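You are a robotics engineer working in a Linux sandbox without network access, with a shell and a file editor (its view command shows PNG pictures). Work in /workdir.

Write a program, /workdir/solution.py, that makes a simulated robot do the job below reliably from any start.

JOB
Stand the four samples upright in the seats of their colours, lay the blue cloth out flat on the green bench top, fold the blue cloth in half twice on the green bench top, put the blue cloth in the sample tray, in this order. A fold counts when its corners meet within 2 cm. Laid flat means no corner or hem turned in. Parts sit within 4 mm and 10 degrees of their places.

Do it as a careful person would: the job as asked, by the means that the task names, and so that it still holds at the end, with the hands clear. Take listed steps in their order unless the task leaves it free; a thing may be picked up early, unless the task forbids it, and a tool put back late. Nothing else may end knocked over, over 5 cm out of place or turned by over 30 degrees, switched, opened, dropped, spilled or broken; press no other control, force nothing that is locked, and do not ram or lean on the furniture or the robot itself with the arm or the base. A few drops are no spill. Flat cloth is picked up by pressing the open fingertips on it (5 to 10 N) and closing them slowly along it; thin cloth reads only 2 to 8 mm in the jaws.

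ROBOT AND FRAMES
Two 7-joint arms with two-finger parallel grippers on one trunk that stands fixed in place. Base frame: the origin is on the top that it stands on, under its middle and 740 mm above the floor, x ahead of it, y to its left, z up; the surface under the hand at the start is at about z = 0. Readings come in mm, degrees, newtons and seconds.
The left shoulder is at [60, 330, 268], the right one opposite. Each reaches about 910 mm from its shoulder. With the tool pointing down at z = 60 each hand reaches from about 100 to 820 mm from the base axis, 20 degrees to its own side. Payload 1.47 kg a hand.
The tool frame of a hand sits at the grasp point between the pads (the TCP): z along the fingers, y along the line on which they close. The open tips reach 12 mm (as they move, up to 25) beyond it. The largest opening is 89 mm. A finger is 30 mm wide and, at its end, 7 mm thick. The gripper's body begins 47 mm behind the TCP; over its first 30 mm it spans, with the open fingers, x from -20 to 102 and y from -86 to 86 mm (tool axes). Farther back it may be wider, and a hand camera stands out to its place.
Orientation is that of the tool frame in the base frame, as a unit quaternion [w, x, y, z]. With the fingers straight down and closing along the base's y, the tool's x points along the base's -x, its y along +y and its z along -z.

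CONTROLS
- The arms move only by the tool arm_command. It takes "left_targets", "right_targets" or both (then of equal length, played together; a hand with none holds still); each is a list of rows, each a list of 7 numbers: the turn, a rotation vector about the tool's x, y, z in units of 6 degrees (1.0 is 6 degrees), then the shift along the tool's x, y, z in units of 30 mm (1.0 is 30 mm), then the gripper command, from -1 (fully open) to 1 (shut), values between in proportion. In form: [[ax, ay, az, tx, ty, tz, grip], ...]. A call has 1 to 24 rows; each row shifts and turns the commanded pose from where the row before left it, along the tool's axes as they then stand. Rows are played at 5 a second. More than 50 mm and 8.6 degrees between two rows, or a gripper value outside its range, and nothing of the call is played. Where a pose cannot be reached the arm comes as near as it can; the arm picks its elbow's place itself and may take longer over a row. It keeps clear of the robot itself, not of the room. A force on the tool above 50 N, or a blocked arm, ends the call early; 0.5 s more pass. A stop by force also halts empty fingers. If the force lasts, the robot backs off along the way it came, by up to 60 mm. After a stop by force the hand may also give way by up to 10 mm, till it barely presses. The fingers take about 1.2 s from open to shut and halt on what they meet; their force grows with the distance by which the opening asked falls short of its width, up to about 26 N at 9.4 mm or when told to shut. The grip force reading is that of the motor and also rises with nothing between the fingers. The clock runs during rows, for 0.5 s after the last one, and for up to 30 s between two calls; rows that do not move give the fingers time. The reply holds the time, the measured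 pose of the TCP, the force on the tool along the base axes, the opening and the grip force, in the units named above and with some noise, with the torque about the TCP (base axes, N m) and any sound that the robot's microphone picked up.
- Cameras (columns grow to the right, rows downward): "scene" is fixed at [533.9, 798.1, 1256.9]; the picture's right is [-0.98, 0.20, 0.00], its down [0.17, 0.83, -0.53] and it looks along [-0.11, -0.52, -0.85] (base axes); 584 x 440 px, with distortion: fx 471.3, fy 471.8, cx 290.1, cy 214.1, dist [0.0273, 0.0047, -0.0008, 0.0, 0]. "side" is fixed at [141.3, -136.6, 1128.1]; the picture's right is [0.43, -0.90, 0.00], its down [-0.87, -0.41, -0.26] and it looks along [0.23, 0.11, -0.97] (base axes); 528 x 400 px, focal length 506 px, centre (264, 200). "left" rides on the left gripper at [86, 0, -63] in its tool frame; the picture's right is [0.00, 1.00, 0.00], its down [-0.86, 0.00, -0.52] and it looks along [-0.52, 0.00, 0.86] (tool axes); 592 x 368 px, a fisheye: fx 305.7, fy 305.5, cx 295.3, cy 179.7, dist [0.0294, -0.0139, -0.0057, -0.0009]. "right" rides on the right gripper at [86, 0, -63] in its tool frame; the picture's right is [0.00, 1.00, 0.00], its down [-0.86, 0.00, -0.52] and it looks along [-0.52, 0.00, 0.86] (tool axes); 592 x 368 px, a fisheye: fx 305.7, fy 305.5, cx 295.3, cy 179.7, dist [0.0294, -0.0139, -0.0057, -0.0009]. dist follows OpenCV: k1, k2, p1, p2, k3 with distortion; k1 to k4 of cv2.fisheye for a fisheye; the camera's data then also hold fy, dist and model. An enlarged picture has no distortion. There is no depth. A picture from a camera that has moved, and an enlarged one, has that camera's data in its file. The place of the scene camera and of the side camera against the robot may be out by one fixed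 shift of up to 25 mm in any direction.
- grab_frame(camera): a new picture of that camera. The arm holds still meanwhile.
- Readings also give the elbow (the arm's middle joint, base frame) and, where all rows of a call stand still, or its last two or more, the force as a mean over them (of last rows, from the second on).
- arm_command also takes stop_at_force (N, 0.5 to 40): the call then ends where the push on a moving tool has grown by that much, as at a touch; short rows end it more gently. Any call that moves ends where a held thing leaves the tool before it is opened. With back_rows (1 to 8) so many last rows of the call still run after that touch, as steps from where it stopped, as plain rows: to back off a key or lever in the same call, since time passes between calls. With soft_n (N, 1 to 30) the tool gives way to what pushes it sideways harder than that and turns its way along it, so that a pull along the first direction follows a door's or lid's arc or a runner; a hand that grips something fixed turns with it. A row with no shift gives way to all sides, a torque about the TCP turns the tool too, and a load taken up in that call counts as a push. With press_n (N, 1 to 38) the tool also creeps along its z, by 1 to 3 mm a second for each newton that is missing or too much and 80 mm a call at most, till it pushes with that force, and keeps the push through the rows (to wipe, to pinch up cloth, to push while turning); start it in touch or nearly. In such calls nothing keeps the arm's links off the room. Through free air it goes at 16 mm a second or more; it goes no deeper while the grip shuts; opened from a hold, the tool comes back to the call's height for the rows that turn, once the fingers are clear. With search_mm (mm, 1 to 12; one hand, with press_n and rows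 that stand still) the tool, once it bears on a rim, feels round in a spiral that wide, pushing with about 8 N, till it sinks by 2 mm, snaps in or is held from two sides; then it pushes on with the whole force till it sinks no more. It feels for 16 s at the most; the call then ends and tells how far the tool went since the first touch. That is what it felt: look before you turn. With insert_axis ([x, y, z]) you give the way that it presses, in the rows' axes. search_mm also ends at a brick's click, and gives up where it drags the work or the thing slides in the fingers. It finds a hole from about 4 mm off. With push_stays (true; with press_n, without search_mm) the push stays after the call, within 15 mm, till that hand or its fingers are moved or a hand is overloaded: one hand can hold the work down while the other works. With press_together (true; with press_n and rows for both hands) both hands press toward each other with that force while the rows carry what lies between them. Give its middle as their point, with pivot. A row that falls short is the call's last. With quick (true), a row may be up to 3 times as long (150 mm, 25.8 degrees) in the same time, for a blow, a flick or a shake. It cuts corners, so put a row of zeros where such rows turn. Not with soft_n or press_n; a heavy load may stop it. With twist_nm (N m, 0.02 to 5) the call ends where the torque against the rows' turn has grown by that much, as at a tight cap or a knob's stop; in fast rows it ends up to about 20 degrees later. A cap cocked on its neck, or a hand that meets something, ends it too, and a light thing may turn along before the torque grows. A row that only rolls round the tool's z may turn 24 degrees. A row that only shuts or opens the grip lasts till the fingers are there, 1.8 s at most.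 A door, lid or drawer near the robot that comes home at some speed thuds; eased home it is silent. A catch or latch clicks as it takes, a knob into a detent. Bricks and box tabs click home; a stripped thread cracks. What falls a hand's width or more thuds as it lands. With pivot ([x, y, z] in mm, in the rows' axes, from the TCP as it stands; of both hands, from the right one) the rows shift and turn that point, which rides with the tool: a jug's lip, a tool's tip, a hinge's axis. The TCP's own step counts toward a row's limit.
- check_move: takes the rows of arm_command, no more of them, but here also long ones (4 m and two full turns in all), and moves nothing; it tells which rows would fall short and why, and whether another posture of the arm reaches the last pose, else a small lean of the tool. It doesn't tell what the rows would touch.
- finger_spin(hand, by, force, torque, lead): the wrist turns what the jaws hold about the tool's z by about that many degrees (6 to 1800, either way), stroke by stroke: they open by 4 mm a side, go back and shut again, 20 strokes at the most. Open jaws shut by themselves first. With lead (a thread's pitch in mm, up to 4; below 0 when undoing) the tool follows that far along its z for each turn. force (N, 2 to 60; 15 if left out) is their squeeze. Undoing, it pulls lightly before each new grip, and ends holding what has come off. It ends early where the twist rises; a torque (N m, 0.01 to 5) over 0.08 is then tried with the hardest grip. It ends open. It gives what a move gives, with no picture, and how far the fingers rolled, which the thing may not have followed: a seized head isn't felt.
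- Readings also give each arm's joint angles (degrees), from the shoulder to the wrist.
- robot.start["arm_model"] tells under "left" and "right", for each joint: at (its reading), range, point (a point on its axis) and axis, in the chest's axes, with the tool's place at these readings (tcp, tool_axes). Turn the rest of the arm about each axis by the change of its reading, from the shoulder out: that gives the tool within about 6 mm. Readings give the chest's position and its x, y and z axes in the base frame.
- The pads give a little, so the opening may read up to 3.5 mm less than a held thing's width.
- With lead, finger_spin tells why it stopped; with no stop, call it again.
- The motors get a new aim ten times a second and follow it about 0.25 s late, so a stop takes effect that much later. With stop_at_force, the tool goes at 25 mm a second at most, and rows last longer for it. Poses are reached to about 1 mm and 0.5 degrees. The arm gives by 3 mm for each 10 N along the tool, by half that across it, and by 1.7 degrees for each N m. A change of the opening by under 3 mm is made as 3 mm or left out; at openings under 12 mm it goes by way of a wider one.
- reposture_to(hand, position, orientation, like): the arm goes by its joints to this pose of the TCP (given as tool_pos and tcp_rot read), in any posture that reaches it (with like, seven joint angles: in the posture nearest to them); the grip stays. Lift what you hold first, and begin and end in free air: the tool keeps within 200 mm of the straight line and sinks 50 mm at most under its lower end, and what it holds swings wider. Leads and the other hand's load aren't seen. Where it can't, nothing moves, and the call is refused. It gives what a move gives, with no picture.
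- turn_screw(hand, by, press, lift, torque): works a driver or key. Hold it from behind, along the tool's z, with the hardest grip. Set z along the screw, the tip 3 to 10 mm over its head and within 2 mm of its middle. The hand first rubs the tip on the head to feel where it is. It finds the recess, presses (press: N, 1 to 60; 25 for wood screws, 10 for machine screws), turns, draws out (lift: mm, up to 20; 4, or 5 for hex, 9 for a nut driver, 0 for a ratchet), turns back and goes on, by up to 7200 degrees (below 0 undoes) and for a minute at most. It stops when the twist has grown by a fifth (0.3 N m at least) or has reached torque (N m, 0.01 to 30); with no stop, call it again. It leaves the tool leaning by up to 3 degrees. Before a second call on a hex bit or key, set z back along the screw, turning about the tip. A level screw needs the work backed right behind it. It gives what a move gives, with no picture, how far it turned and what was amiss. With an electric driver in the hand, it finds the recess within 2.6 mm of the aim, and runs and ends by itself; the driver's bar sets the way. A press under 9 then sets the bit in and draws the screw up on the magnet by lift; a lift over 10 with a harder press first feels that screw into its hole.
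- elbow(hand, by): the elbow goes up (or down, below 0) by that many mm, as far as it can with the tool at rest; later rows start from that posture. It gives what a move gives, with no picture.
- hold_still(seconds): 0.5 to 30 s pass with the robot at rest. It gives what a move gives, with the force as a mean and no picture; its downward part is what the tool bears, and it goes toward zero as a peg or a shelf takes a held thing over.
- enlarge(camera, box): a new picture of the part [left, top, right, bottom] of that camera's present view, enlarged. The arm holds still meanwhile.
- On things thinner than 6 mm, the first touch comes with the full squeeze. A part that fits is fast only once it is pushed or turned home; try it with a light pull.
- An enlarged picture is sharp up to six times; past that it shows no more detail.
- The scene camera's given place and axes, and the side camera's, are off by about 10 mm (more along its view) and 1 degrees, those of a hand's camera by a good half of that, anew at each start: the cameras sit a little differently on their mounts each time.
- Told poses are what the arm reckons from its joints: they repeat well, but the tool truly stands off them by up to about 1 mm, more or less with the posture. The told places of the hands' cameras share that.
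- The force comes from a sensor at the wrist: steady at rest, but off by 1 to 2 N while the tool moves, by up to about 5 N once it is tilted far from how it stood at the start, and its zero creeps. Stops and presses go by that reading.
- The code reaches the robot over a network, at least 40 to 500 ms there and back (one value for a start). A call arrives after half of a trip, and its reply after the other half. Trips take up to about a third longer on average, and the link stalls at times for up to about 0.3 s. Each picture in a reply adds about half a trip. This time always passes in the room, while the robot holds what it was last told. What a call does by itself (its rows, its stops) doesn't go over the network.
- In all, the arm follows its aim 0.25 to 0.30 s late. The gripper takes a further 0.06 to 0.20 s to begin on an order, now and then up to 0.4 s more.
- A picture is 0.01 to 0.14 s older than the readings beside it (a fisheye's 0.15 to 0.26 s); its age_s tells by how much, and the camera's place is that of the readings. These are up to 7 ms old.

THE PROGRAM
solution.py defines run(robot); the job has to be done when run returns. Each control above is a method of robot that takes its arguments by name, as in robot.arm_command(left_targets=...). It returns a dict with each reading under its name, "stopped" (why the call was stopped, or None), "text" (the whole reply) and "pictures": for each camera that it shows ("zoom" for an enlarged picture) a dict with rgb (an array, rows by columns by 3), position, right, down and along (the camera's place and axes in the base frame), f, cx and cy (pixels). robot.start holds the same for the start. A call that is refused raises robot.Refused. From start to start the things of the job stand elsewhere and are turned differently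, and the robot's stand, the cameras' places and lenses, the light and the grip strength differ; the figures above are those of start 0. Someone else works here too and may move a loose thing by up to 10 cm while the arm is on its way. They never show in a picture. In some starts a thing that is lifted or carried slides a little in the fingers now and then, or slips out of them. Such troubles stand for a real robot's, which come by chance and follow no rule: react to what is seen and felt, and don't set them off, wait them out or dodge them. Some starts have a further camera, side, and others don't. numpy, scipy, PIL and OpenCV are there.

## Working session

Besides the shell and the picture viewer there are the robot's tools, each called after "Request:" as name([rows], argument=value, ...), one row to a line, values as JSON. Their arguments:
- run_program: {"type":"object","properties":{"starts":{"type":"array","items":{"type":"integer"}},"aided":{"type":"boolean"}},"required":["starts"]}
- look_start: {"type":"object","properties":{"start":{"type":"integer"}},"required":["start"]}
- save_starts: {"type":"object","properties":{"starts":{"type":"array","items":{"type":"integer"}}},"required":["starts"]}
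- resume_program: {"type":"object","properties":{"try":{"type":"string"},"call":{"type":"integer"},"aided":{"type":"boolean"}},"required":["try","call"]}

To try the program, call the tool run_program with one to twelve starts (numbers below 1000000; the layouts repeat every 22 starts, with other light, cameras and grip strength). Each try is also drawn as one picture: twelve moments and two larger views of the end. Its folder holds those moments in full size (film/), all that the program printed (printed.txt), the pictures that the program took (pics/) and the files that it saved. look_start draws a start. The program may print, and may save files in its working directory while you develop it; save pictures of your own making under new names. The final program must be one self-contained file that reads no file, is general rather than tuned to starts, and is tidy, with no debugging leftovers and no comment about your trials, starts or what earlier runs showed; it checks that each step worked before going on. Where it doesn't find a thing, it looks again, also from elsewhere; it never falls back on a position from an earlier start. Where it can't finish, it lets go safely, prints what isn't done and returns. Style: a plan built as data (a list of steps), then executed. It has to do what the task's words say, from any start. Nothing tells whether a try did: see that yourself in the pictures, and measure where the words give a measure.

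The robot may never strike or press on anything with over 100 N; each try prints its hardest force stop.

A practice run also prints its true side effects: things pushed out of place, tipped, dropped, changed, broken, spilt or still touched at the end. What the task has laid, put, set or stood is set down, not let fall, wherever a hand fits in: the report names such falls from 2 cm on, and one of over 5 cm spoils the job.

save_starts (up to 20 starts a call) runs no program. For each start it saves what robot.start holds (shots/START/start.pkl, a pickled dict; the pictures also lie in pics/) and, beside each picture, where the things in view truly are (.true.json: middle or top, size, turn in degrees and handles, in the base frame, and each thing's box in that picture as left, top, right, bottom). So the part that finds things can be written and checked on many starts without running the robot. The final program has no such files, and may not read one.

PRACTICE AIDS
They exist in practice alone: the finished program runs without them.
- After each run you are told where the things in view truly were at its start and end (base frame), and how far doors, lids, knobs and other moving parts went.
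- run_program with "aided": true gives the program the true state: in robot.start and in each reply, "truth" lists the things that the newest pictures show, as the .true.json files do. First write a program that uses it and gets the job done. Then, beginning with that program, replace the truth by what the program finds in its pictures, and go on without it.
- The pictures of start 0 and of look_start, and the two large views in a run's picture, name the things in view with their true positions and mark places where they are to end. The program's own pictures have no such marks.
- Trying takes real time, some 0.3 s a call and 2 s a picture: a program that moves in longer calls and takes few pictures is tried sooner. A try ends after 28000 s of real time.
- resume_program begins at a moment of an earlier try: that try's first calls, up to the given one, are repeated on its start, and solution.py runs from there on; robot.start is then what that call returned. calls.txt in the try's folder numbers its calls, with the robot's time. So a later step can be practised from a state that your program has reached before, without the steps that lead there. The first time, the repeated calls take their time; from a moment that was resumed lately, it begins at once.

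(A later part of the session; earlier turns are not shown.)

View /workdir/v/m.png

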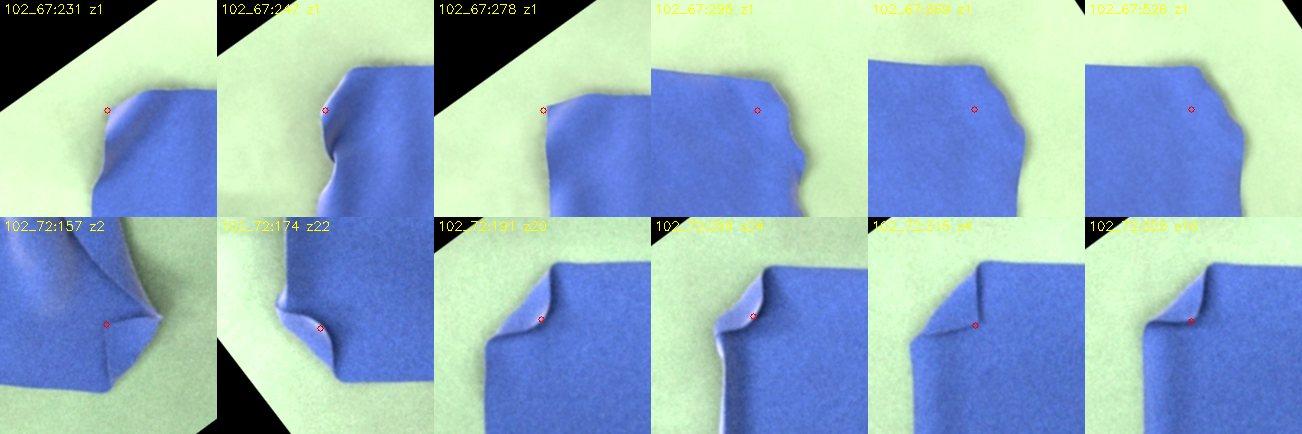

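```bash
cd /workdir; wc -l src/*.py; cat build.sh; ls dev | head -100
```

```text
  162 src/a_base.py
  152 src/b_arms.py
  142 src/c_tray.py
  293 src/d_samples.py
  145 src/e_shape.py
  562 src/f_cloth.py
   55 src/g_plan.py
   58 src/hook.py
 1569 total
# sh build.sh [trial.py]  -> development solution.py ; sh build.sh final -> tidy solution.py
cd /workdir
if [ "$1" = final ]; then cat src/[a-g]_*.py | grep -v '#dev$' > solution.py
else cat src/[a-g]_*.py $1 src/hook.py > solution.py; fi
python -c "compile(open('solution.py').read(),'s','exec')"
all.py
c1.py
c2.py
cl.sh
crease.py
cv.py
cz.py
e1.py
e10.py
e11.py
e12.py
e13.py
e14.py
e15.py
e16.py
e17.py
e18.py
e19.py
e2.py
e20.py
e21.py
e22.py
e23.py
e24.py
e25.py
e26.py
e27.py
e28.py
e29.py
e3.py
e30.py
e31.py
e32.py
e33.py
e34.py
e35.py
e36.py
e37.py
e38.py
e39.py
e4.py
e40.py
e41.py
e42.py
e43.py
e44.py
e45.py
e46.py
e47.py
e48.py
e49.py
e5.py
e50.py
e51.py
e52.py
e6.py
e7.py
e8.py
e9.py
ed.py
f_cloth_old.txt
fake.py
fill.py
fill2.py
fv.sh
fz.py
geo.py
kin.py
lg.sh
lib0.py
lib1.py
lv.sh
lv2.sh
mont.py
ortho.py
pv.py
r1.py
r2.py
rough.py
sp.py
src_ctx5
src_ctx6
sum.sh
t1.py
t2.py
t3.py
t4.py
t5.py
t6.py
t7.py
t8.py
tip.py
tv.py
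x.sh
```

```bash
cd /workdir; cat src/a_base.py src/b_arms.py
```

```text
"""Seats four samples, lays a cloth flat, folds it twice and puts it in the sample tray.

Lengths are in mm, angles in degrees, places in the robot's base frame. Everything is
measured with the left hand's camera, whose mount is calibrated on the tray first.
"""
import re
from collections import namedtuple
from functools import cached_property, partial
from itertools import combinations, product

import cv2
import numpy as np
from scipy.optimize import least_squares
from scipy.spatial.transform import Rotation


class Failure(Exception):
    """A step cannot be finished."""


# ---------------------------------------------------------------- geometry

DOWN = np.diag([-1.0, 1.0, -1.0])
UP = np.array([0.0, 0.0, 1.0])


def norm(v):
    return np.linalg.norm(v, axis=-1)


def unit(v):
    return np.asarray(v, float) / norm(v)


def wrap(angle, period=360):
    return (angle + period / 2) % period - period / 2


def heading(v):
    return np.degrees(np.arctan2(v[1], v[0]))


def toward(angle):
    return np.stack([np.cos(np.radians(angle)), np.sin(np.radians(angle))], -1)


def across(v):
    return np.array([-v[1], v[0]])


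def turned(points, angle):
    return np.asarray(points, float) @ toward(np.array([angle, angle + 90]))


def at(xy, z):
    xy = np.asarray(xy, float)[..., :2]
    return np.concatenate([xy, np.full(xy.shape[:-1] + (1,), float(z))], -1)


def spin(vector):
    return Rotation.from_rotvec(vector, degrees=True).as_matrix()


def ramp(value, low, high):
    return np.clip((value - low) / (high - low), 0, 1)


def pointing(yaw, pitch=0.0):
    """Fingers down, the camera's side facing yaw + 180 and raised by pitch."""
    return spin(yaw * UP) @ spin([0, pitch, 0]) @ DOWN


def leaning(yaw, side, lean):
    """Fingers down, the finger on the given side raised by lean."""
    return spin(lean * at(-across(side), 0)) @ pointing(yaw)


def yaw_and_lean(rotation):
    axis = np.cross(-UP, rotation[:, 2])
    lean = axis / (norm(axis) + 1e-12) * np.degrees(np.arctan2(norm(axis), -rotation[2, 2]))
    return heading((spin(-lean) @ rotation @ DOWN)[:, 0]), lean


# ---------------------------------------------------------------- pictures

class View:
    """A picture with its camera; mount (turn, shift in the camera's axes) corrects the told pose."""

    def __init__(self, picture, mount=np.zeros(6)):
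        self.picture = picture
        self.rgb = picture['rgb']
        told = np.array([picture['right'], picture['down'], picture['along']], float).T
        self.axes = told @ spin(mount[:3])
        self.eye = np.array(picture['position'], float) + told @ mount[3:]
        self.focal = np.array([picture['f'], picture.get('fy', picture['f'])])
        self.centre = np.array([picture['cx'], picture['cy']])
        self.fisheye = picture['dist'] if picture.get('model') == 'fisheye' else None

    def pixels(self, points):
        q = (np.asarray(points, float) - self.eye) @ self.axes
        if self.fisheye is None:
            return q[..., :2] / np.maximum(q[..., 2:], 1e-3) * self.focal + self.centre
        radius = norm(q[..., :2]) + 1e-9
        angle = np.arctan2(radius, q[..., 2])
        bent = angle * np.polyval([*self.fisheye[::-1], 1], angle ** 2)
        return q[..., :2] * (bent / radius)[..., None] * self.focal + self.centre

    def cast(self, points, z):
        """Where the lines of sight through the points meet the level z."""
        ray = np.asarray(points, float) - self.eye
        return self.eye[:2] + ray[..., :2] * (z - self.eye[2]) / ray[..., 2:]

    def plan(self, grid, z, image=None):
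        """The picture, or an image of its size, laid out on a grid at the level z."""
        uv = self.pixels(at(grid.points(), z)).astype(np.float32)
        return cv2.remap(self.rgb if image is None else image, uv[..., 0], uv[..., 1], cv2.INTER_LINEAR)


class Grid:
    """A square raster on the bench; columns run along x, rows along y."""

    def __init__(self, centre, half, step):
        self.step = step
        self.size = 2 * int(np.ceil(half / step)) + 1
        self.origin = np.asarray(centre, float)[:2] - self.size // 2 * step

    def points(self):
        return self.place(np.stack(np.meshgrid(*[np.arange(self.size)] * 2), -1))

    def place(self, cell):
        return self.origin + np.asarray(cell) * self.step

    def cell(self, xy):
        return (np.asarray(xy)[..., :2] - self.origin) / self.step

    def fill(self, *polygons):
        mask = np.zeros((self.size, self.size), np.uint8)
        for polygon in polygons:
            cv2.fillPoly(mask, [np.round(self.cell(polygon) * 16).astype(np.int32)], 1, shift=4)
        return mask

    def peak(self, score):
        """The place, finer than a cell, and the height of a score's maximum."""
        inner = score[1:-1, 1:-1]
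        row, column = np.add(np.unravel_index(inner.argmax(), inner.shape), 1)
        lines = score[row, column - 1:column + 2], score[row - 1:row + 2, column]
        fine = [np.clip((c - a) / (4 * b - 2 * a - 2 * c + 1e-9), -0.5, 0.5) for a, b, c in lines]
        return self.place(np.add([column, row], fine)), float(score[row, column])


def depth_inside(mask, step):
    """Signed distance to a mask's border, positive inside."""
    inside, outside = (cv2.distanceTransform(m, cv2.DIST_L2, 5) for m in (mask, 1 - mask))
    return np.where(mask > 0, inside - 0.5, 0.5 - outside) * step


def hull(points):
    return cv2.convexHull(np.asarray(points, np.float32))[:, 0].astype(float)


def correlate(image, template):
    return cv2.filter2D(image, -1, template.astype(np.float32), borderType=cv2.BORDER_CONSTANT)


# ---------------------------------------------------------------- the arms

HANDS = ('left', 'right')
SIDE = {'left': 1, 'right': -1}
SHOULDER = {'left': np.array([60.0, 330.0]), 'right': np.array([60.0, -330.0])}
CAMERA = np.array([86.0, 0.0, -63.0])
WIDE = 89

# A point on a hand's way; what is None stays as it is.
Way = namedtuple('Way', 'place rotation opening', defaults=(None, None, None))


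def tip_reach(opening):
    """How far the fingertips stand beyond the TCP."""
    return 12 + 13 * np.sqrt(max(0, 1 - (opening / WIDE) ** 2))


def wrist(hand, place, rotation):
    """The wrist's offset from the shoulder, seen from above."""
    return (place - 247 * rotation[:, 2])[:2] - SHOULDER[hand]


def twist(hand, place, rotation):
    """How far the wrist is turned from the middle of its range, where the camera faces outward."""
    return wrap(yaw_and_lean(rotation)[0] - heading(wrist(hand, place, rotation)) - 180)


def posed(state):
    return spin(state[4:7]) @ pointing(state[3])


def row(start, end):
    """The robot's row that leads from one state (place, yaw, lean, opening) to the next."""
    rotation = posed(start)
    turn = Rotation.from_matrix(rotation.T @ posed(end)).as_rotvec(degrees=True)
    return np.r_[turn / 6, (end - start)[:3] @ rotation / 30, np.clip(1 - 2 * end[7] / WIDE, -1, 1)].tolist()


class Arms:
    """Turns ways through the base frame into the robot's rows and keeps its latest readings."""

    def __init__(self, robot):
        self.robot = robot
        self.readings = robot.start
        self.asked = {hand: self.opening(hand) for hand in HANDS}
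        self.ahead = {}

    def place(self, hand):
        return np.array(self.readings[hand + '_tool_pos'], float)

    def rotation(self, hand):
        return Rotation.from_quat(np.roll(self.readings[hand + '_tcp_rot'], -1)).as_matrix()

    def opening(self, hand):
        return self.readings[hand + '_opening']

    def states(self, hand, ways):
        """Place, yaw, lean and opening along the ways; from one to the next the hand turns the short way."""
        yaw, lean = yaw_and_lean(self.rotation(hand))
        states = [np.r_[self.place(hand), yaw, lean, self.asked[hand]]]
        for way in ways:
            state = states[-1].copy()
            if way.place is not None:
                state[:3] = way.place
            if way.rotation is not None:
                yaw, state[4:7] = yaw_and_lean(way.rotation)
                state[3] += wrap(yaw - state[3])
            if way.opening is not None:
                state[7] = way.opening
            states.append(state)
        return np.array(states)

    def move(self, ways, step=45, rows=1, **options):
        """Plays equally many ways for each hand named, and returns why it stopped early, or None.

        Each call starts from the measured poses; the ways that were not played are left in self.ahead.
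        """
        self.ahead = {hand: [Way(s[:3], posed(s), s[7]) for s in self.states(hand, some)[1:]]
                      for hand, some in ways.items()}
        while any(self.ahead.values()):
            paths = {hand: self.states(hand, some) for hand, some in self.ahead.items()}
            legs = np.diff(list(paths.values()), axis=1)
            needed = np.maximum(norm(legs[..., :3]) / step, (abs(legs[..., 3]) + norm(legs[..., 4:7])) / 8.4)
            counts = np.maximum(np.ceil(needed.max(0) - 0.01), rows).astype(int)
            targets = {}
            for hand, path in paths.items():
                fine = [path[0]] + [s for a, b, n in zip(path, path[1:], counts) for s in np.linspace(a, b, n + 1)[1:]]
                targets[hand + '_targets'] = [row(a, b) for a, b in zip(fine, fine[1:25])]
                self.asked[hand] = fine[:25][-1][7]
            self.readings = self.robot.arm_command(**targets, **options)
            stop = re.search(r'row (\d+)', self.readings['stopped'] or '')
            played = np.sum(np.cumsum(counts) <= (int(stop[1]) - 1 if stop else 24))
            self.ahead = {hand: some[played:] for hand, some in self.ahead.items()}
            CHECK(self, paths, options)  #dev
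            if self.readings['stopped']:
                return self.readings['stopped']
        return None

    def finish(self, ways, **options):
        """Plays ways to their end even if something slips out of the fingers; returns any other stop."""
        for _ in range(4):
            stop = self.move(ways, **options)
            if 'left the tool' not in (stop or ''):
                break
            ways = self.ahead
        return stop

    def arrives(self, ways, step=45, within=6):
        """Plays ways, and tells whether the hands came to their ends."""
        return not self.move(ways, step) and all(norm(self.place(hand) - some[-1].place) < within
                                                 for hand, some in ways.items())

    def go(self, hand, *ways, **options):
        return self.move({hand: ways}, **options)

    def shift(self, hand, by, opening=None, **options):
        return self.go(hand, Way(self.place(hand) + by, opening=opening), **options)

    def settle(self, goals, within):
        """Corrects what the hands lack of their goals, and returns how far off they stay."""
        for tries_left in (3, 2, 1, 0):
            error = max(norm((self.place(hand) - goal.place) * [1, 1, 0.5]) for hand, goal in goals.items())
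            if error <= within or not tries_left:
                return error
            self.move({hand: [goal, Way()] for hand, goal in goals.items()}, step=25)

    def arc(self, hand, goal, height, legs=6):
        """Ways up to a safe height, round the shoulder and down to the goal, with the wrist clear of its stop."""
        start, rotation = self.place(hand), self.rotation(hand)
        ends = np.array([[norm(p[:2] - SHOULDER[hand]), heading(p[:2] - SHOULDER[hand]), max(p[2], height)]
                         for p in (start, goal.place)])
        first, last = self.states(hand, [goal])
        turn = (heading(wrist(hand, *goal[:2])) + twist(hand, *goal[:2])
                - heading(wrist(hand, start, rotation)) - SIDE[hand] * self.readings[hand + '_joint angles'][6])
        last[3] = first[3] + turn + wrap(last[3] - first[3] - turn)
        ways = [Way(at(start, ends[0, 2]))]
        for part in np.linspace(0, 1, legs + 1)[1:]:
            radius, bearing, z = ends[0] + part * (ends[1] - ends[0])
            ways.append(Way(at(SHOULDER[hand] + radius * toward(bearing), z), posed(first + part * (last - first))))
        return ways + [goal]

    def travel(self, goals, height, within=4):
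        self.move({hand: self.arc(hand, goal, height) for hand, goal in goals.items()})
        return self.settle(goals, within)

    def picture(self, camera, box=None):
        self.readings = self.robot.hold_still(seconds=0.5)
        if box is None:
            return self.robot.grab_frame(camera=camera)['pictures'][camera]
        return self.robot.enlarge(camera=camera, box=box)['pictures']['zoom']
```

```bash
cd /workdir; cat src/c_tray.py src/d_samples.py
```

```text
# ---------------------------------------------------------------- the tray and its samples

def lathe(*profile):
    """A round body from (height, radius) pairs, as a list of level outlines."""
    return [at(radius * toward(np.arange(0, 360, 10)), z) for z, radius in profile]


def block(half, rounding, *heights):
    round_ = toward(np.arange(5, 360, 10))
    return [at(np.sign(round_) * (half - rounding) + rounding * round_, z) for z in heights]


FLOOR, RIM = 4, 27
LIFT = 48
TRAY_OUTLINE = np.array([[-116, -196], [116, -196], [116, 136], [-116, 136]])

# colour; sample and seat as outlines; the seat's place in the tray's frame;
# the width and the fingertips' height at the grip; the turn after which the sample looks the same
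Sample = namedtuple('Sample', 'name colour body seat_colour seat place width grip_height period')
SAMPLES = [
    Sample('handle', 'green',
           block(13.25, 8, 4) + block(13.5, 8, 18, 34) + block(12.75, 8, 48) + lathe((48, 10), (54.5, 10)),
           'deep green', block(18, 0.5, 4, 17), (-87, -160), 27, 30, 90),
    Sample('ferrule', 'brass', lathe((9, 5.5), (15, 7), (27, 6.75), (39, 5.5), (47, 4.7)),
           'brass', lathe((4, 12), (18, 12)), (29, -160), 14, 24, 0),
    Sample('runner', 'red', lathe((4, 9.5), (7, 9.5), (10, 8.25), (24, 8.25), (29, 12.75), (34.5, 12.75)),
           'red', lathe((4, 4.75), (25, 4.75)), (-29, -160), 25, 24, 0),
    Sample('end cap', 'black', lathe((4, 13), (6.5, 13), (12, 10), (22.5, 7.8), (27.5, 4.2)),
           'black', lathe((4, 3.25), (15, 3.25)), (87, -160), 17, 15, 0),
]


class Tray(namedtuple('Tray', 'origin yaw')):
    """The tray's frame: its origin is the middle of the floor, the seats lie along -y."""

    def to_base(self, points):
        return self.origin + turned(points, self.yaw)

    def to_tray(self, points):
        return turned(np.asarray(points)[..., :2] - self.origin, -self.yaw)

    def rim(self, margin=0):
        return at(self.to_base(np.array([[-1, -1], [1, -1], [1, 1], [-1, 1]]) * [116 + margin, 136 + margin]), RIM)


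def colours(view):
    """How much each pixel is of each sample's colour, and of none, taking the tray as white."""
    rgb = cv2.GaussianBlur(view.rgb.astype(np.float32), (0, 0), 0.8)
    light = rgb.min(-1)
    rgb = rgb / np.median(rgb[light >= np.percentile(light, 85)], 0) + 0.03
    r, g, b = np.moveaxis(rgb, -1, 0)
    warm, yellow = (r - g) / (r + g), (g - b) / (g + b)
    share = {'red': ramp(warm, 0.1, 0.3) * (1 - ramp(yellow, 0.15, 0.25)),
             'brass': ramp(yellow, 0.07, 0.23) * ramp(warm, -0.04, 0.02),
             'green': ramp(-warm, 0.03, 0.15), 'deep green': ramp(-warm, 0.12, 0.3)}
    share['black'] = (1 - ramp(rgb.max(-1), 0.22, 0.5)) * (1 - np.max(list(share.values()), 0))
    share['any'] = np.max(list(share.values()), 0)
    share['dark'] = 1 - rgb.min(-1)
    return share


def mid_height(body):
    return (body[0][0, 2] + body[-1][0, 2]) / 2


def silhouette(view, bodies, place, yaw, level):
    """The polygons that bodies cover at a level, as the camera sees them."""
    return [hull(view.cast(np.vstack(pair) @ spin(yaw * UP).T + at(place, 0), level))
            for body in bodies for pair in zip(body, body[1:])]


def match_outline(view, inside, outside, bodies, guess, yaw, reach, blur, screen=None):
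    """Where, within reach, the bodies' outline best parts much of one image from little of another."""
    level, step = mid_height(bodies[0]), blur / 3
    solids = silhouette(view, bodies, guess, yaw, level)
    half = np.abs(np.vstack(solids) - guess).max() + 3 * blur
    stencil = Grid(guess, half, step)
    depth = depth_inside(stencil.fill(*solids), step)
    band = depth * np.exp(-(depth / blur) ** 2 / 2)
    if screen is not None:
        band *= 1 - 0.99 * stencil.fill(view.cast(screen, level))
    grid = Grid(guess, half + reach, step)
    inner, outer = (correlate(view.plan(grid, level, image), side / side.sum())
                    for image, side in ((inside, np.maximum(band, 0)), (outside, np.minimum(band, 0))))
    return grid.peak(np.where(norm(grid.points() - guess) <= reach, inner - outer, -1))


def locate(view, share, colour, bodies, guess, yaw, reach, screen=None, tint=0):
    """The place of bodies of a colour, perhaps partly behind a screen, and their match, up to 1.

    The last fit goes by darkness, with tint times the colour added where shadows would mislead it.
    """
    own = share[colour] + share['black'] * (colour == 'green')
    place, score = match_outline(view, own, share['any'], bodies, guess, yaw, reach, 3, screen)
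    if norm(place - guess) > 8:
        place, score = match_outline(view, own, share['any'], bodies, place, yaw, 12, 3, screen)
    sharp = share['dark'] + tint * share[colour]
    for reach in (4, 2):
        place, _ = match_outline(view, sharp, sharp, bodies, place, yaw, reach, 1, screen)
    return place, score


def tray_outline(view):
    """The middle and the heading (up to half a turn) of the best white rectangle, and its contrast."""
    grid = Grid([250, 500], 520, 5)
    rgb = view.plan(grid, 15).astype(np.float32)
    light = rgb.min(-1)
    bench = np.median(light[rgb[..., 1] > 1.15 * rgb[..., ::2].max(-1)])
    light = ramp(light, 1.1 * bench, 1.6 * bench)
    stencil, best = Grid([0, 0], 230, 5), (None, 0, -np.inf)
    for yaw in range(0, 180, 3):
        depth = depth_inside(stencil.fill(turned(TRAY_OUTLINE - TRAY_OUTLINE.mean(0), yaw)), 5)
        inner, outer = (depth > 0) & (depth < 30), (depth < 0) & (depth > -20)
        match = correlate(light, inner / inner.sum() - outer / outer.sum())
        match[(np.abs(grid.points() - [250, 500]) > 330).any(-1)] = -np.inf
        middle, contrast = grid.peak(np.maximum(match, -1))
        if contrast > best[2]:
            best = middle, yaw, contrast
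    return best


def adjust(sightings, mount, tray, places):
    """Fits the camera's mount, the tray's pose and the samples' places to the sightings.

    A sighting is a picture, a sample's name or a seat's place in the tray, its height and the ray to it.
    """
    def unpack(x):
        return x[:6], Tray(x[6:8], x[8]), dict(zip(places, x[9:].reshape(-1, 2)))

    def errors(x):
        mount_, tray_, places_ = unpack(x)
        out = [mount_ / [0.7, 0.7, 0.7, 5, 5, 8], (x - start)[6:] / 100]
        for picture, key, level, ray in sightings:
            view = View(picture, mount_)
            place = places_[key] if key in places_ else tray_.to_base(key)
            out.append((view.cast(view.eye + view.axes @ ray, level) - place) / (norm(ray) / 700))
        return np.concatenate(out)

    start = np.r_[mount, tray.origin, tray.yaw, np.ravel(list(places.values()))]
    return unpack(least_squares(errors, start, loss='cauchy', f_scale=2).x)


def clearance(obstacles, place, rotation, opening):
    """The least distance from the points to the fingers and the gripper's body."""
    points = (obstacles - place) @ rotation
    points[:, 1] = abs(points[:, 1])
    tip, half = tip_reach(opening), opening / 2
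    boxes = [((-15, half, -47), (15, half + thick, tip - back)) for back, thick in ((0, 7), (6, 13), (18, 22))]
    boxes.append(((-20, 0, -130), (102, 86, -47)))
    return min(norm(np.maximum(0, np.maximum(low - points, points - high))).min() for low, high in boxes)


def grip_pose(sample, place, yaw, pitch):
    """The TCP's pose that has the sample's axis between the pads, with the tips at the grip's height."""
    rotation = pointing(yaw, pitch)
    return at(place, sample.grip_height + 12) - rotation[:, 2] * (tip_reach(sample.width) - 12), rotation


def filled(view, share, sample, tray):
    """Whether a sample's colour shows beyond its seat in a slanting view, or in the middle of a wide seat."""
    place = tray.to_base(sample.place)
    grid = Grid(place, 70, 0.5)
    body, seat = (depth_inside(grid.fill(*silhouette(view, [outlines], place, tray.yaw, FLOOR)), grid.step)
                  for outlines in (sample.body, sample.seat))
    part = seat > 14 if seat.max() > 14 else (body > 1.5) & (seat < -2)
    cover = view.plan(grid, FLOOR, np.float32(share[sample.seat_colour]))[part]
    LOG('  cover', sample.name, len(cover), cover.sum() / max(1, len(cover)))  #dev
    return cover.sum() > 0.25 * len(cover)


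class Eye:
    """The left hand's camera."""

    def __init__(self, arms):
        self.arms = arms
        self.mount = np.zeros(6)
        self.lens = None

    def hover(self, spot, height, turn=0, pitch=20, nearest=300, other=None):
        """Brings the camera over a spot, or as near to it as is easy for the arm, and the other hand to its goal."""
        offset = spot - SHOULDER['left']
        spot = SHOULDER['left'] + unit(offset) * max(norm(offset), nearest)
        rotation = pointing(heading(offset) + 180 + turn, pitch)
        goals = {'left': Way(at(spot, height) - rotation @ CAMERA, rotation, WIDE)}
        self.arms.travel(goals | ({'right': other} if other else {}), 200, within=15)

    def look(self):
        self.lens = self.arms.picture('left')
        return View(self.lens, self.mount)

    def zoom(self, point, radius):
        """An enlarged view of what lies within the radius of a point."""
        rotation = self.arms.rotation('left')
        right, down, along = (rotation @ spin([0, -31.1, 0]) @ spin(90 * UP)).T
        now = dict(self.lens, position=self.arms.place('left') + rotation @ CAMERA, right=right, down=down, along=along)
        rim = View(now, self.mount).pixels(point + at(radius * toward(np.arange(0, 360, 30)), 0))
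        size = np.array(self.lens['rgb'].shape[1::-1])
        half = min(np.ptp(rim, axis=0).max(), size[1]) / 2
        middle = np.clip((rim.min(0) + rim.max(0)) / 2, half, size - half)
        return View(self.arms.picture('left', [int(v) for v in (*(middle - half), *(middle + half))]), self.mount)


class SampleWork:
    """Finds the tray and its samples, and stands each sample in its seat."""

    def __init__(self, arms, eye):
        self.arms, self.eye = arms, eye
        self.tray = None
        self.places = {}
        self.yaws = {}
        self.seated = set()

    def landmark(self, sample):
        """The colour and the bodies that are to be seen at a sample's seat."""
        if sample.name in self.seated:
            return sample.colour, [sample.body, sample.seat]
        return sample.seat_colour, [sample.seat]

    def locate_seat(self, view, share, sample, reach):
        tray = self.tray
        screen = tray.rim(2) if reach < 20 else None
        return locate(view, share, *self.landmark(sample), tray.to_base(sample.place), tray.yaw, reach, screen, tint=1)

    def locate_loose(self, view, share, sample, reach):
        return locate(view, share, sample.colour, [sample.body], self.places[sample.name], self.yaws[sample.name], reach)

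    def find_tray(self):
        """Looks for the tray from high up, and tells its ends apart by the seats."""
        for bearing, radius in ((45, 390), (75, 360), (15, 390), (45, 520)):
            self.eye.hover(SHOULDER['left'] + radius * toward(bearing), 690 if radius < 400 else 600, pitch=18)
            middle, yaw, contrast = tray_outline(self.eye.look())
            LOG('outline', middle, yaw, contrast)  #dev
            if contrast < 0.25:
                continue
            self.eye.hover(middle, 540)
            view = self.eye.zoom(at(middle, 15), 230)
            share = colours(view)
            trays = [Tray(middle - turned(TRAY_OUTLINE.mean(0), a), a) for a in (yaw, yaw + 180)]
            scores = [np.mean([locate(view, share, *self.landmark(s), tray.to_base(s.place), tray.yaw, 40)[1]
                               for s in SAMPLES]) for tray in trays]
            LOG('ends', scores)  #dev
            if max(scores) > 0.4:
                self.tray = trays[np.argmax(scores)]
                return view
        raise Failure('the sample tray was not found')

    def survey(self):
        """Measures the tray and the loose samples from three sides, and the camera's mount with them."""
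        pictures = [self.find_tray().picture]
        middle = self.tray.to_base([0, -80])
        for turn in (-85, 85):
            self.eye.hover(middle, 340, turn, nearest=220)
            pictures.append(self.eye.zoom(at(middle, 15), 165).picture)
        shares = [colours(View(picture)) for picture in pictures]
        loose = [s for s in SAMPLES if s.name not in self.seated]
        self.yaws = {s.name: self.tray.yaw for s in loose}
        self.places = {}
        for sample in loose:
            place, score = locate(View(pictures[0], self.eye.mount), shares[0], sample.colour, [sample.body],
                                  self.tray.to_base([0, -30]), self.tray.yaw, 210)
            LOG('sample', sample.name, place, score)  #dev
            if score > 0.5:
                self.places[sample.name] = place
        for reach in (40, 6):
            sightings = []
            for picture, share in zip(pictures, shares):
                sightings += self.sight(View(picture, self.eye.mount), share, reach)
            self.eye.mount, self.tray, self.places = adjust(sightings, self.eye.mount, self.tray, self.places)
            for sample in loose:
                if sample.period and sample.name in self.places:
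                    self.yaws[sample.name] = self.find_yaw(sample, pictures, shares)
        LOG('survey', len(sightings), self.eye.mount, self.tray, self.places, self.yaws)  #dev

    def sight(self, view, share, reach):
        """The lines of sight to the seats and to the loose samples that a view shows."""
        found = [(s.place, self.landmark(s)[1][0], *self.locate_seat(view, share, s, reach)) for s in SAMPLES]
        found += [(s.name, s.body, *self.locate_loose(view, share, s, reach)) for s in SAMPLES if s.name in self.places]
        return [(view.picture, key, mid_height(body), (at(place, mid_height(body)) - view.eye) @ view.axes)
                for key, body, place, score in found if score > 0.5]

    def find_yaw(self, sample, pictures, shares):
        yaws = self.tray.yaw + np.arange(0, sample.period, 10)
        fits = [sum(match_outline(View(picture, self.eye.mount), share['green'], share['green'], [sample.body],
                                  self.places[sample.name], yaw, 4, 1.2)[1]
                    for picture, share in zip(pictures, shares)) for yaw in yaws]
        yaw = heading(fits @ toward(yaws * 360 / sample.period)) * sample.period / 360
        return self.tray.yaw + wrap(yaw - self.tray.yaw, sample.period)

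    def obstacles(self, held):
        """Points on everything near the tray that the hand has to keep clear of."""
        rim = self.tray.rim(-1)
        points = [*np.linspace(rim, np.roll(rim, 1, 0), 50)]
        points += [ring + at(SHOULDER['left'], 0) for ring in lathe(*((z, 70) for z in range(20, 260, 30)))]
        for sample in SAMPLES:
            if sample is not held:
                seat = self.tray.to_base(sample.place)
                for body, place in ((sample.seat, seat), (sample.body, self.places.get(sample.name, seat))):
                    points += [ring @ spin(self.tray.yaw * UP).T + at(place, 0) for ring in body]
        return np.vstack(points)

    def choose_grip(self, sample):
        """The yaw against the sample and the pitch that leave most room, both for taking and for seating it."""
        obstacles = self.obstacles(sample)
        ends = ((self.places[sample.name], self.yaws[sample.name], sample.width + 24),
                (self.tray.to_base(sample.place), self.tray.yaw, sample.width + 8))

        def cost(grip):
            total = abs(grip[1]) / 2
            for place, yaw, opening in ends:
                pose = grip_pose(sample, place, yaw + grip[0], grip[1])
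                cramped = max(0, 205 - norm(wrist('left', *pose)))
                turn = abs(twist('left', *pose))
                tight = max(0, 7 - clearance(obstacles, *pose, opening))
                total += 3 * cramped + tight ** 2 + turn / 30 + max(0, turn - 130)
            return total

        best = min(product(range(0, 360, sample.period or 10), range(0, -31, -5)), key=cost)
        LOG('grip', sample.name, best, cost(best))  #dev
        return best

    def view_seat(self, sample):
        view = self.eye.zoom(at(self.tray.to_base(sample.place), 25), 60)
        return view, colours(view)

    def holds(self, sample):
        return abs(self.arms.opening('left') - sample.width) < 5

    def take(self, sample, yaw, pitch):
        """Grips a standing sample and lifts it: the pose at which it was gripped, or None."""
        arms, known = self.arms, self.places[sample.name]
        place, rotation = grip_pose(sample, known, yaw, pitch)
        arms.travel({'left': Way(place + 70 * UP, rotation, sample.width + 24)}, 110)
        view = self.eye.zoom(at(known, mid_height(sample.body)), 55)
        seen, score = self.locate_loose(view, colours(view), sample, 12)
        LOG('hover', sample.name, (seen - known) @ rotation[:2, :2], score)  #dev
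        if score < 0.5 or norm(seen - known) > 9:
            return None
        goal = Way(place + at(seen - known, 0), rotation)
        blocked = arms.go('left', Way(goal.place + 45 * UP, rotation)) or arms.go('left', goal, stop_at_force=6)
        if not blocked and arms.settle({'left': goal}, 0.7) < 3:
            arms.go('left', Way(opening=sample.width + 4), Way(opening=0), rows=4)
            ST(arms, 'gripped', 'left')  #dev
            if self.holds(sample):
                arms.shift('left', LIFT * UP, step=15)
                return goal
            arms.go('left', Way(opening=sample.width + 24), rows=4)
        arms.shift('left', 70 * UP)
        return None

    def lower(self, sample, goal, beyond):
        """Carries the held sample over a goal and lowers it till it bears: how high above the goal, or None."""
        arms = self.arms
        over = Way(goal.place + LIFT * UP, goal.rotation)
        if arms.go('left', *arms.arc('left', over, 0), step=25) or not self.holds(sample):
            return None
        arms.settle({'left': over}, 0.5)
        arms.go('left', Way(goal.place - beyond * UP, goal.rotation), step=3, stop_at_force=4)
        ST(arms, 'lowered', 'left'); LOG('   off', arms.place('left') - goal.place)  #dev
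        return arms.place('left')[2] - goal.place[2] if self.holds(sample) else None

    def insert(self, sample, goal):
        """Lowers the held sample into its seat, feeling for the way in if it meets the seat's top."""
        arms = self.arms
        height = self.lower(sample, goal, 1)
        if height is not None and height > 4:
            arms.go('left', Way(), rows=4, press_n=8, search_mm=4, insert_axis=(goal.rotation.T @ -UP).tolist())
            ST(arms, 'SEARCHED', 'left'); LOG('   off', arms.place('left') - goal.place, arms.readings['stopped'])  #dev
        return height is not None and arms.place('left')[2] <= goal.place[2] + 4

    def release(self):
        self.arms.finish({'left': [Way(opening=self.arms.opening('left') + 8), Way()]}, rows=3)
        self.arms.finish({'left': [Way(self.arms.place('left') + 70 * UP)]}, step=20)

    def try_to_seat(self, sample):
        """Looks at the seat, brings the sample there and looks again; what does not go in is put back."""
        arms, tray = self.arms, self.tray
        turn, pitch = self.choose_grip(sample)
        place, rotation = grip_pose(sample, tray.to_base(sample.place), tray.yaw + turn, pitch)
        arms.travel({'left': Way(place + 70 * UP, rotation, sample.width + 24)}, 130)
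        seen, score = self.locate_seat(*self.view_seat(sample), sample, 12)
        off = seen - tray.to_base(sample.place)
        LOG('seat', sample.name, off, score)  #dev
        if score < 0.4 or norm(off) > 7:
            return False
        origin = self.take(sample, self.yaws[sample.name] + turn, pitch)
        if origin is None:
            return False
        if not self.insert(sample, Way(place + at(off * (norm(off) < 2.5), 0), rotation)):
            ST(arms, 'FAILED', 'left')  #dev
            arms.finish({'left': [Way(at(arms.place('left'), place[2] + LIFT + 10))]}, step=15)
            if self.holds(sample):
                self.lower(sample, origin, 8)
            self.release()
            return False
        self.release()
        return filled(*self.view_seat(sample), sample, tray)

    def filled_seats(self):
        """Looks at the row of seats at a slant, past the fingers: the samples that stand where they should."""
        tray = self.tray
        middle = tray.to_base([0, -160])
        post = min((tray.to_base([0, y]) for y in (-360, 40)), key=lambda p: abs(norm(p - SHOULDER['left']) - 400))
        self.eye.hover(post, 380, np.clip(wrap(heading(middle - post) - heading(post - SHOULDER['left'])), -85, 85))
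        view = self.eye.zoom(at(middle, 25), 130)
        share = colours(view)
        return {sample.name for sample in SAMPLES if filled(view, share, sample, tray)}

    def stand(self, sample):
        """Stands a sample in its seat; after a try that failed, everything is measured anew."""
        for attempt in range(5):
            if sample.name in self.seated:
                return
            if attempt or sample.name not in self.places:
                self.survey()
            seat = self.tray.to_base(sample.place)
            if norm(self.places.get(sample.name, seat) - seat) > 20:
                done = self.try_to_seat(sample)
            else:
                done = sample.name in self.filled_seats()
                LOG('LOST?', done, TRUE({'end cap': 'black end cap', 'runner': 'red runner', 'ferrule': 'brass ferrule', 'handle': 'green handle'}[sample.name]))  #dev
            if done:
                self.seated.add(sample.name)
                self.places.pop(sample.name, None)
                return
        raise Failure(f'the {sample.name} is not in its seat')

    def confirm(self):
        """Fails unless every seat is filled; the tray is measured anew if it is not where it was."""
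        if len(self.filled_seats()) < len(SAMPLES):
            self.survey()
            self.seated = self.filled_seats()
        if len(self.seated) < len(SAMPLES):
            raise Failure('a sample has left its seat')
```

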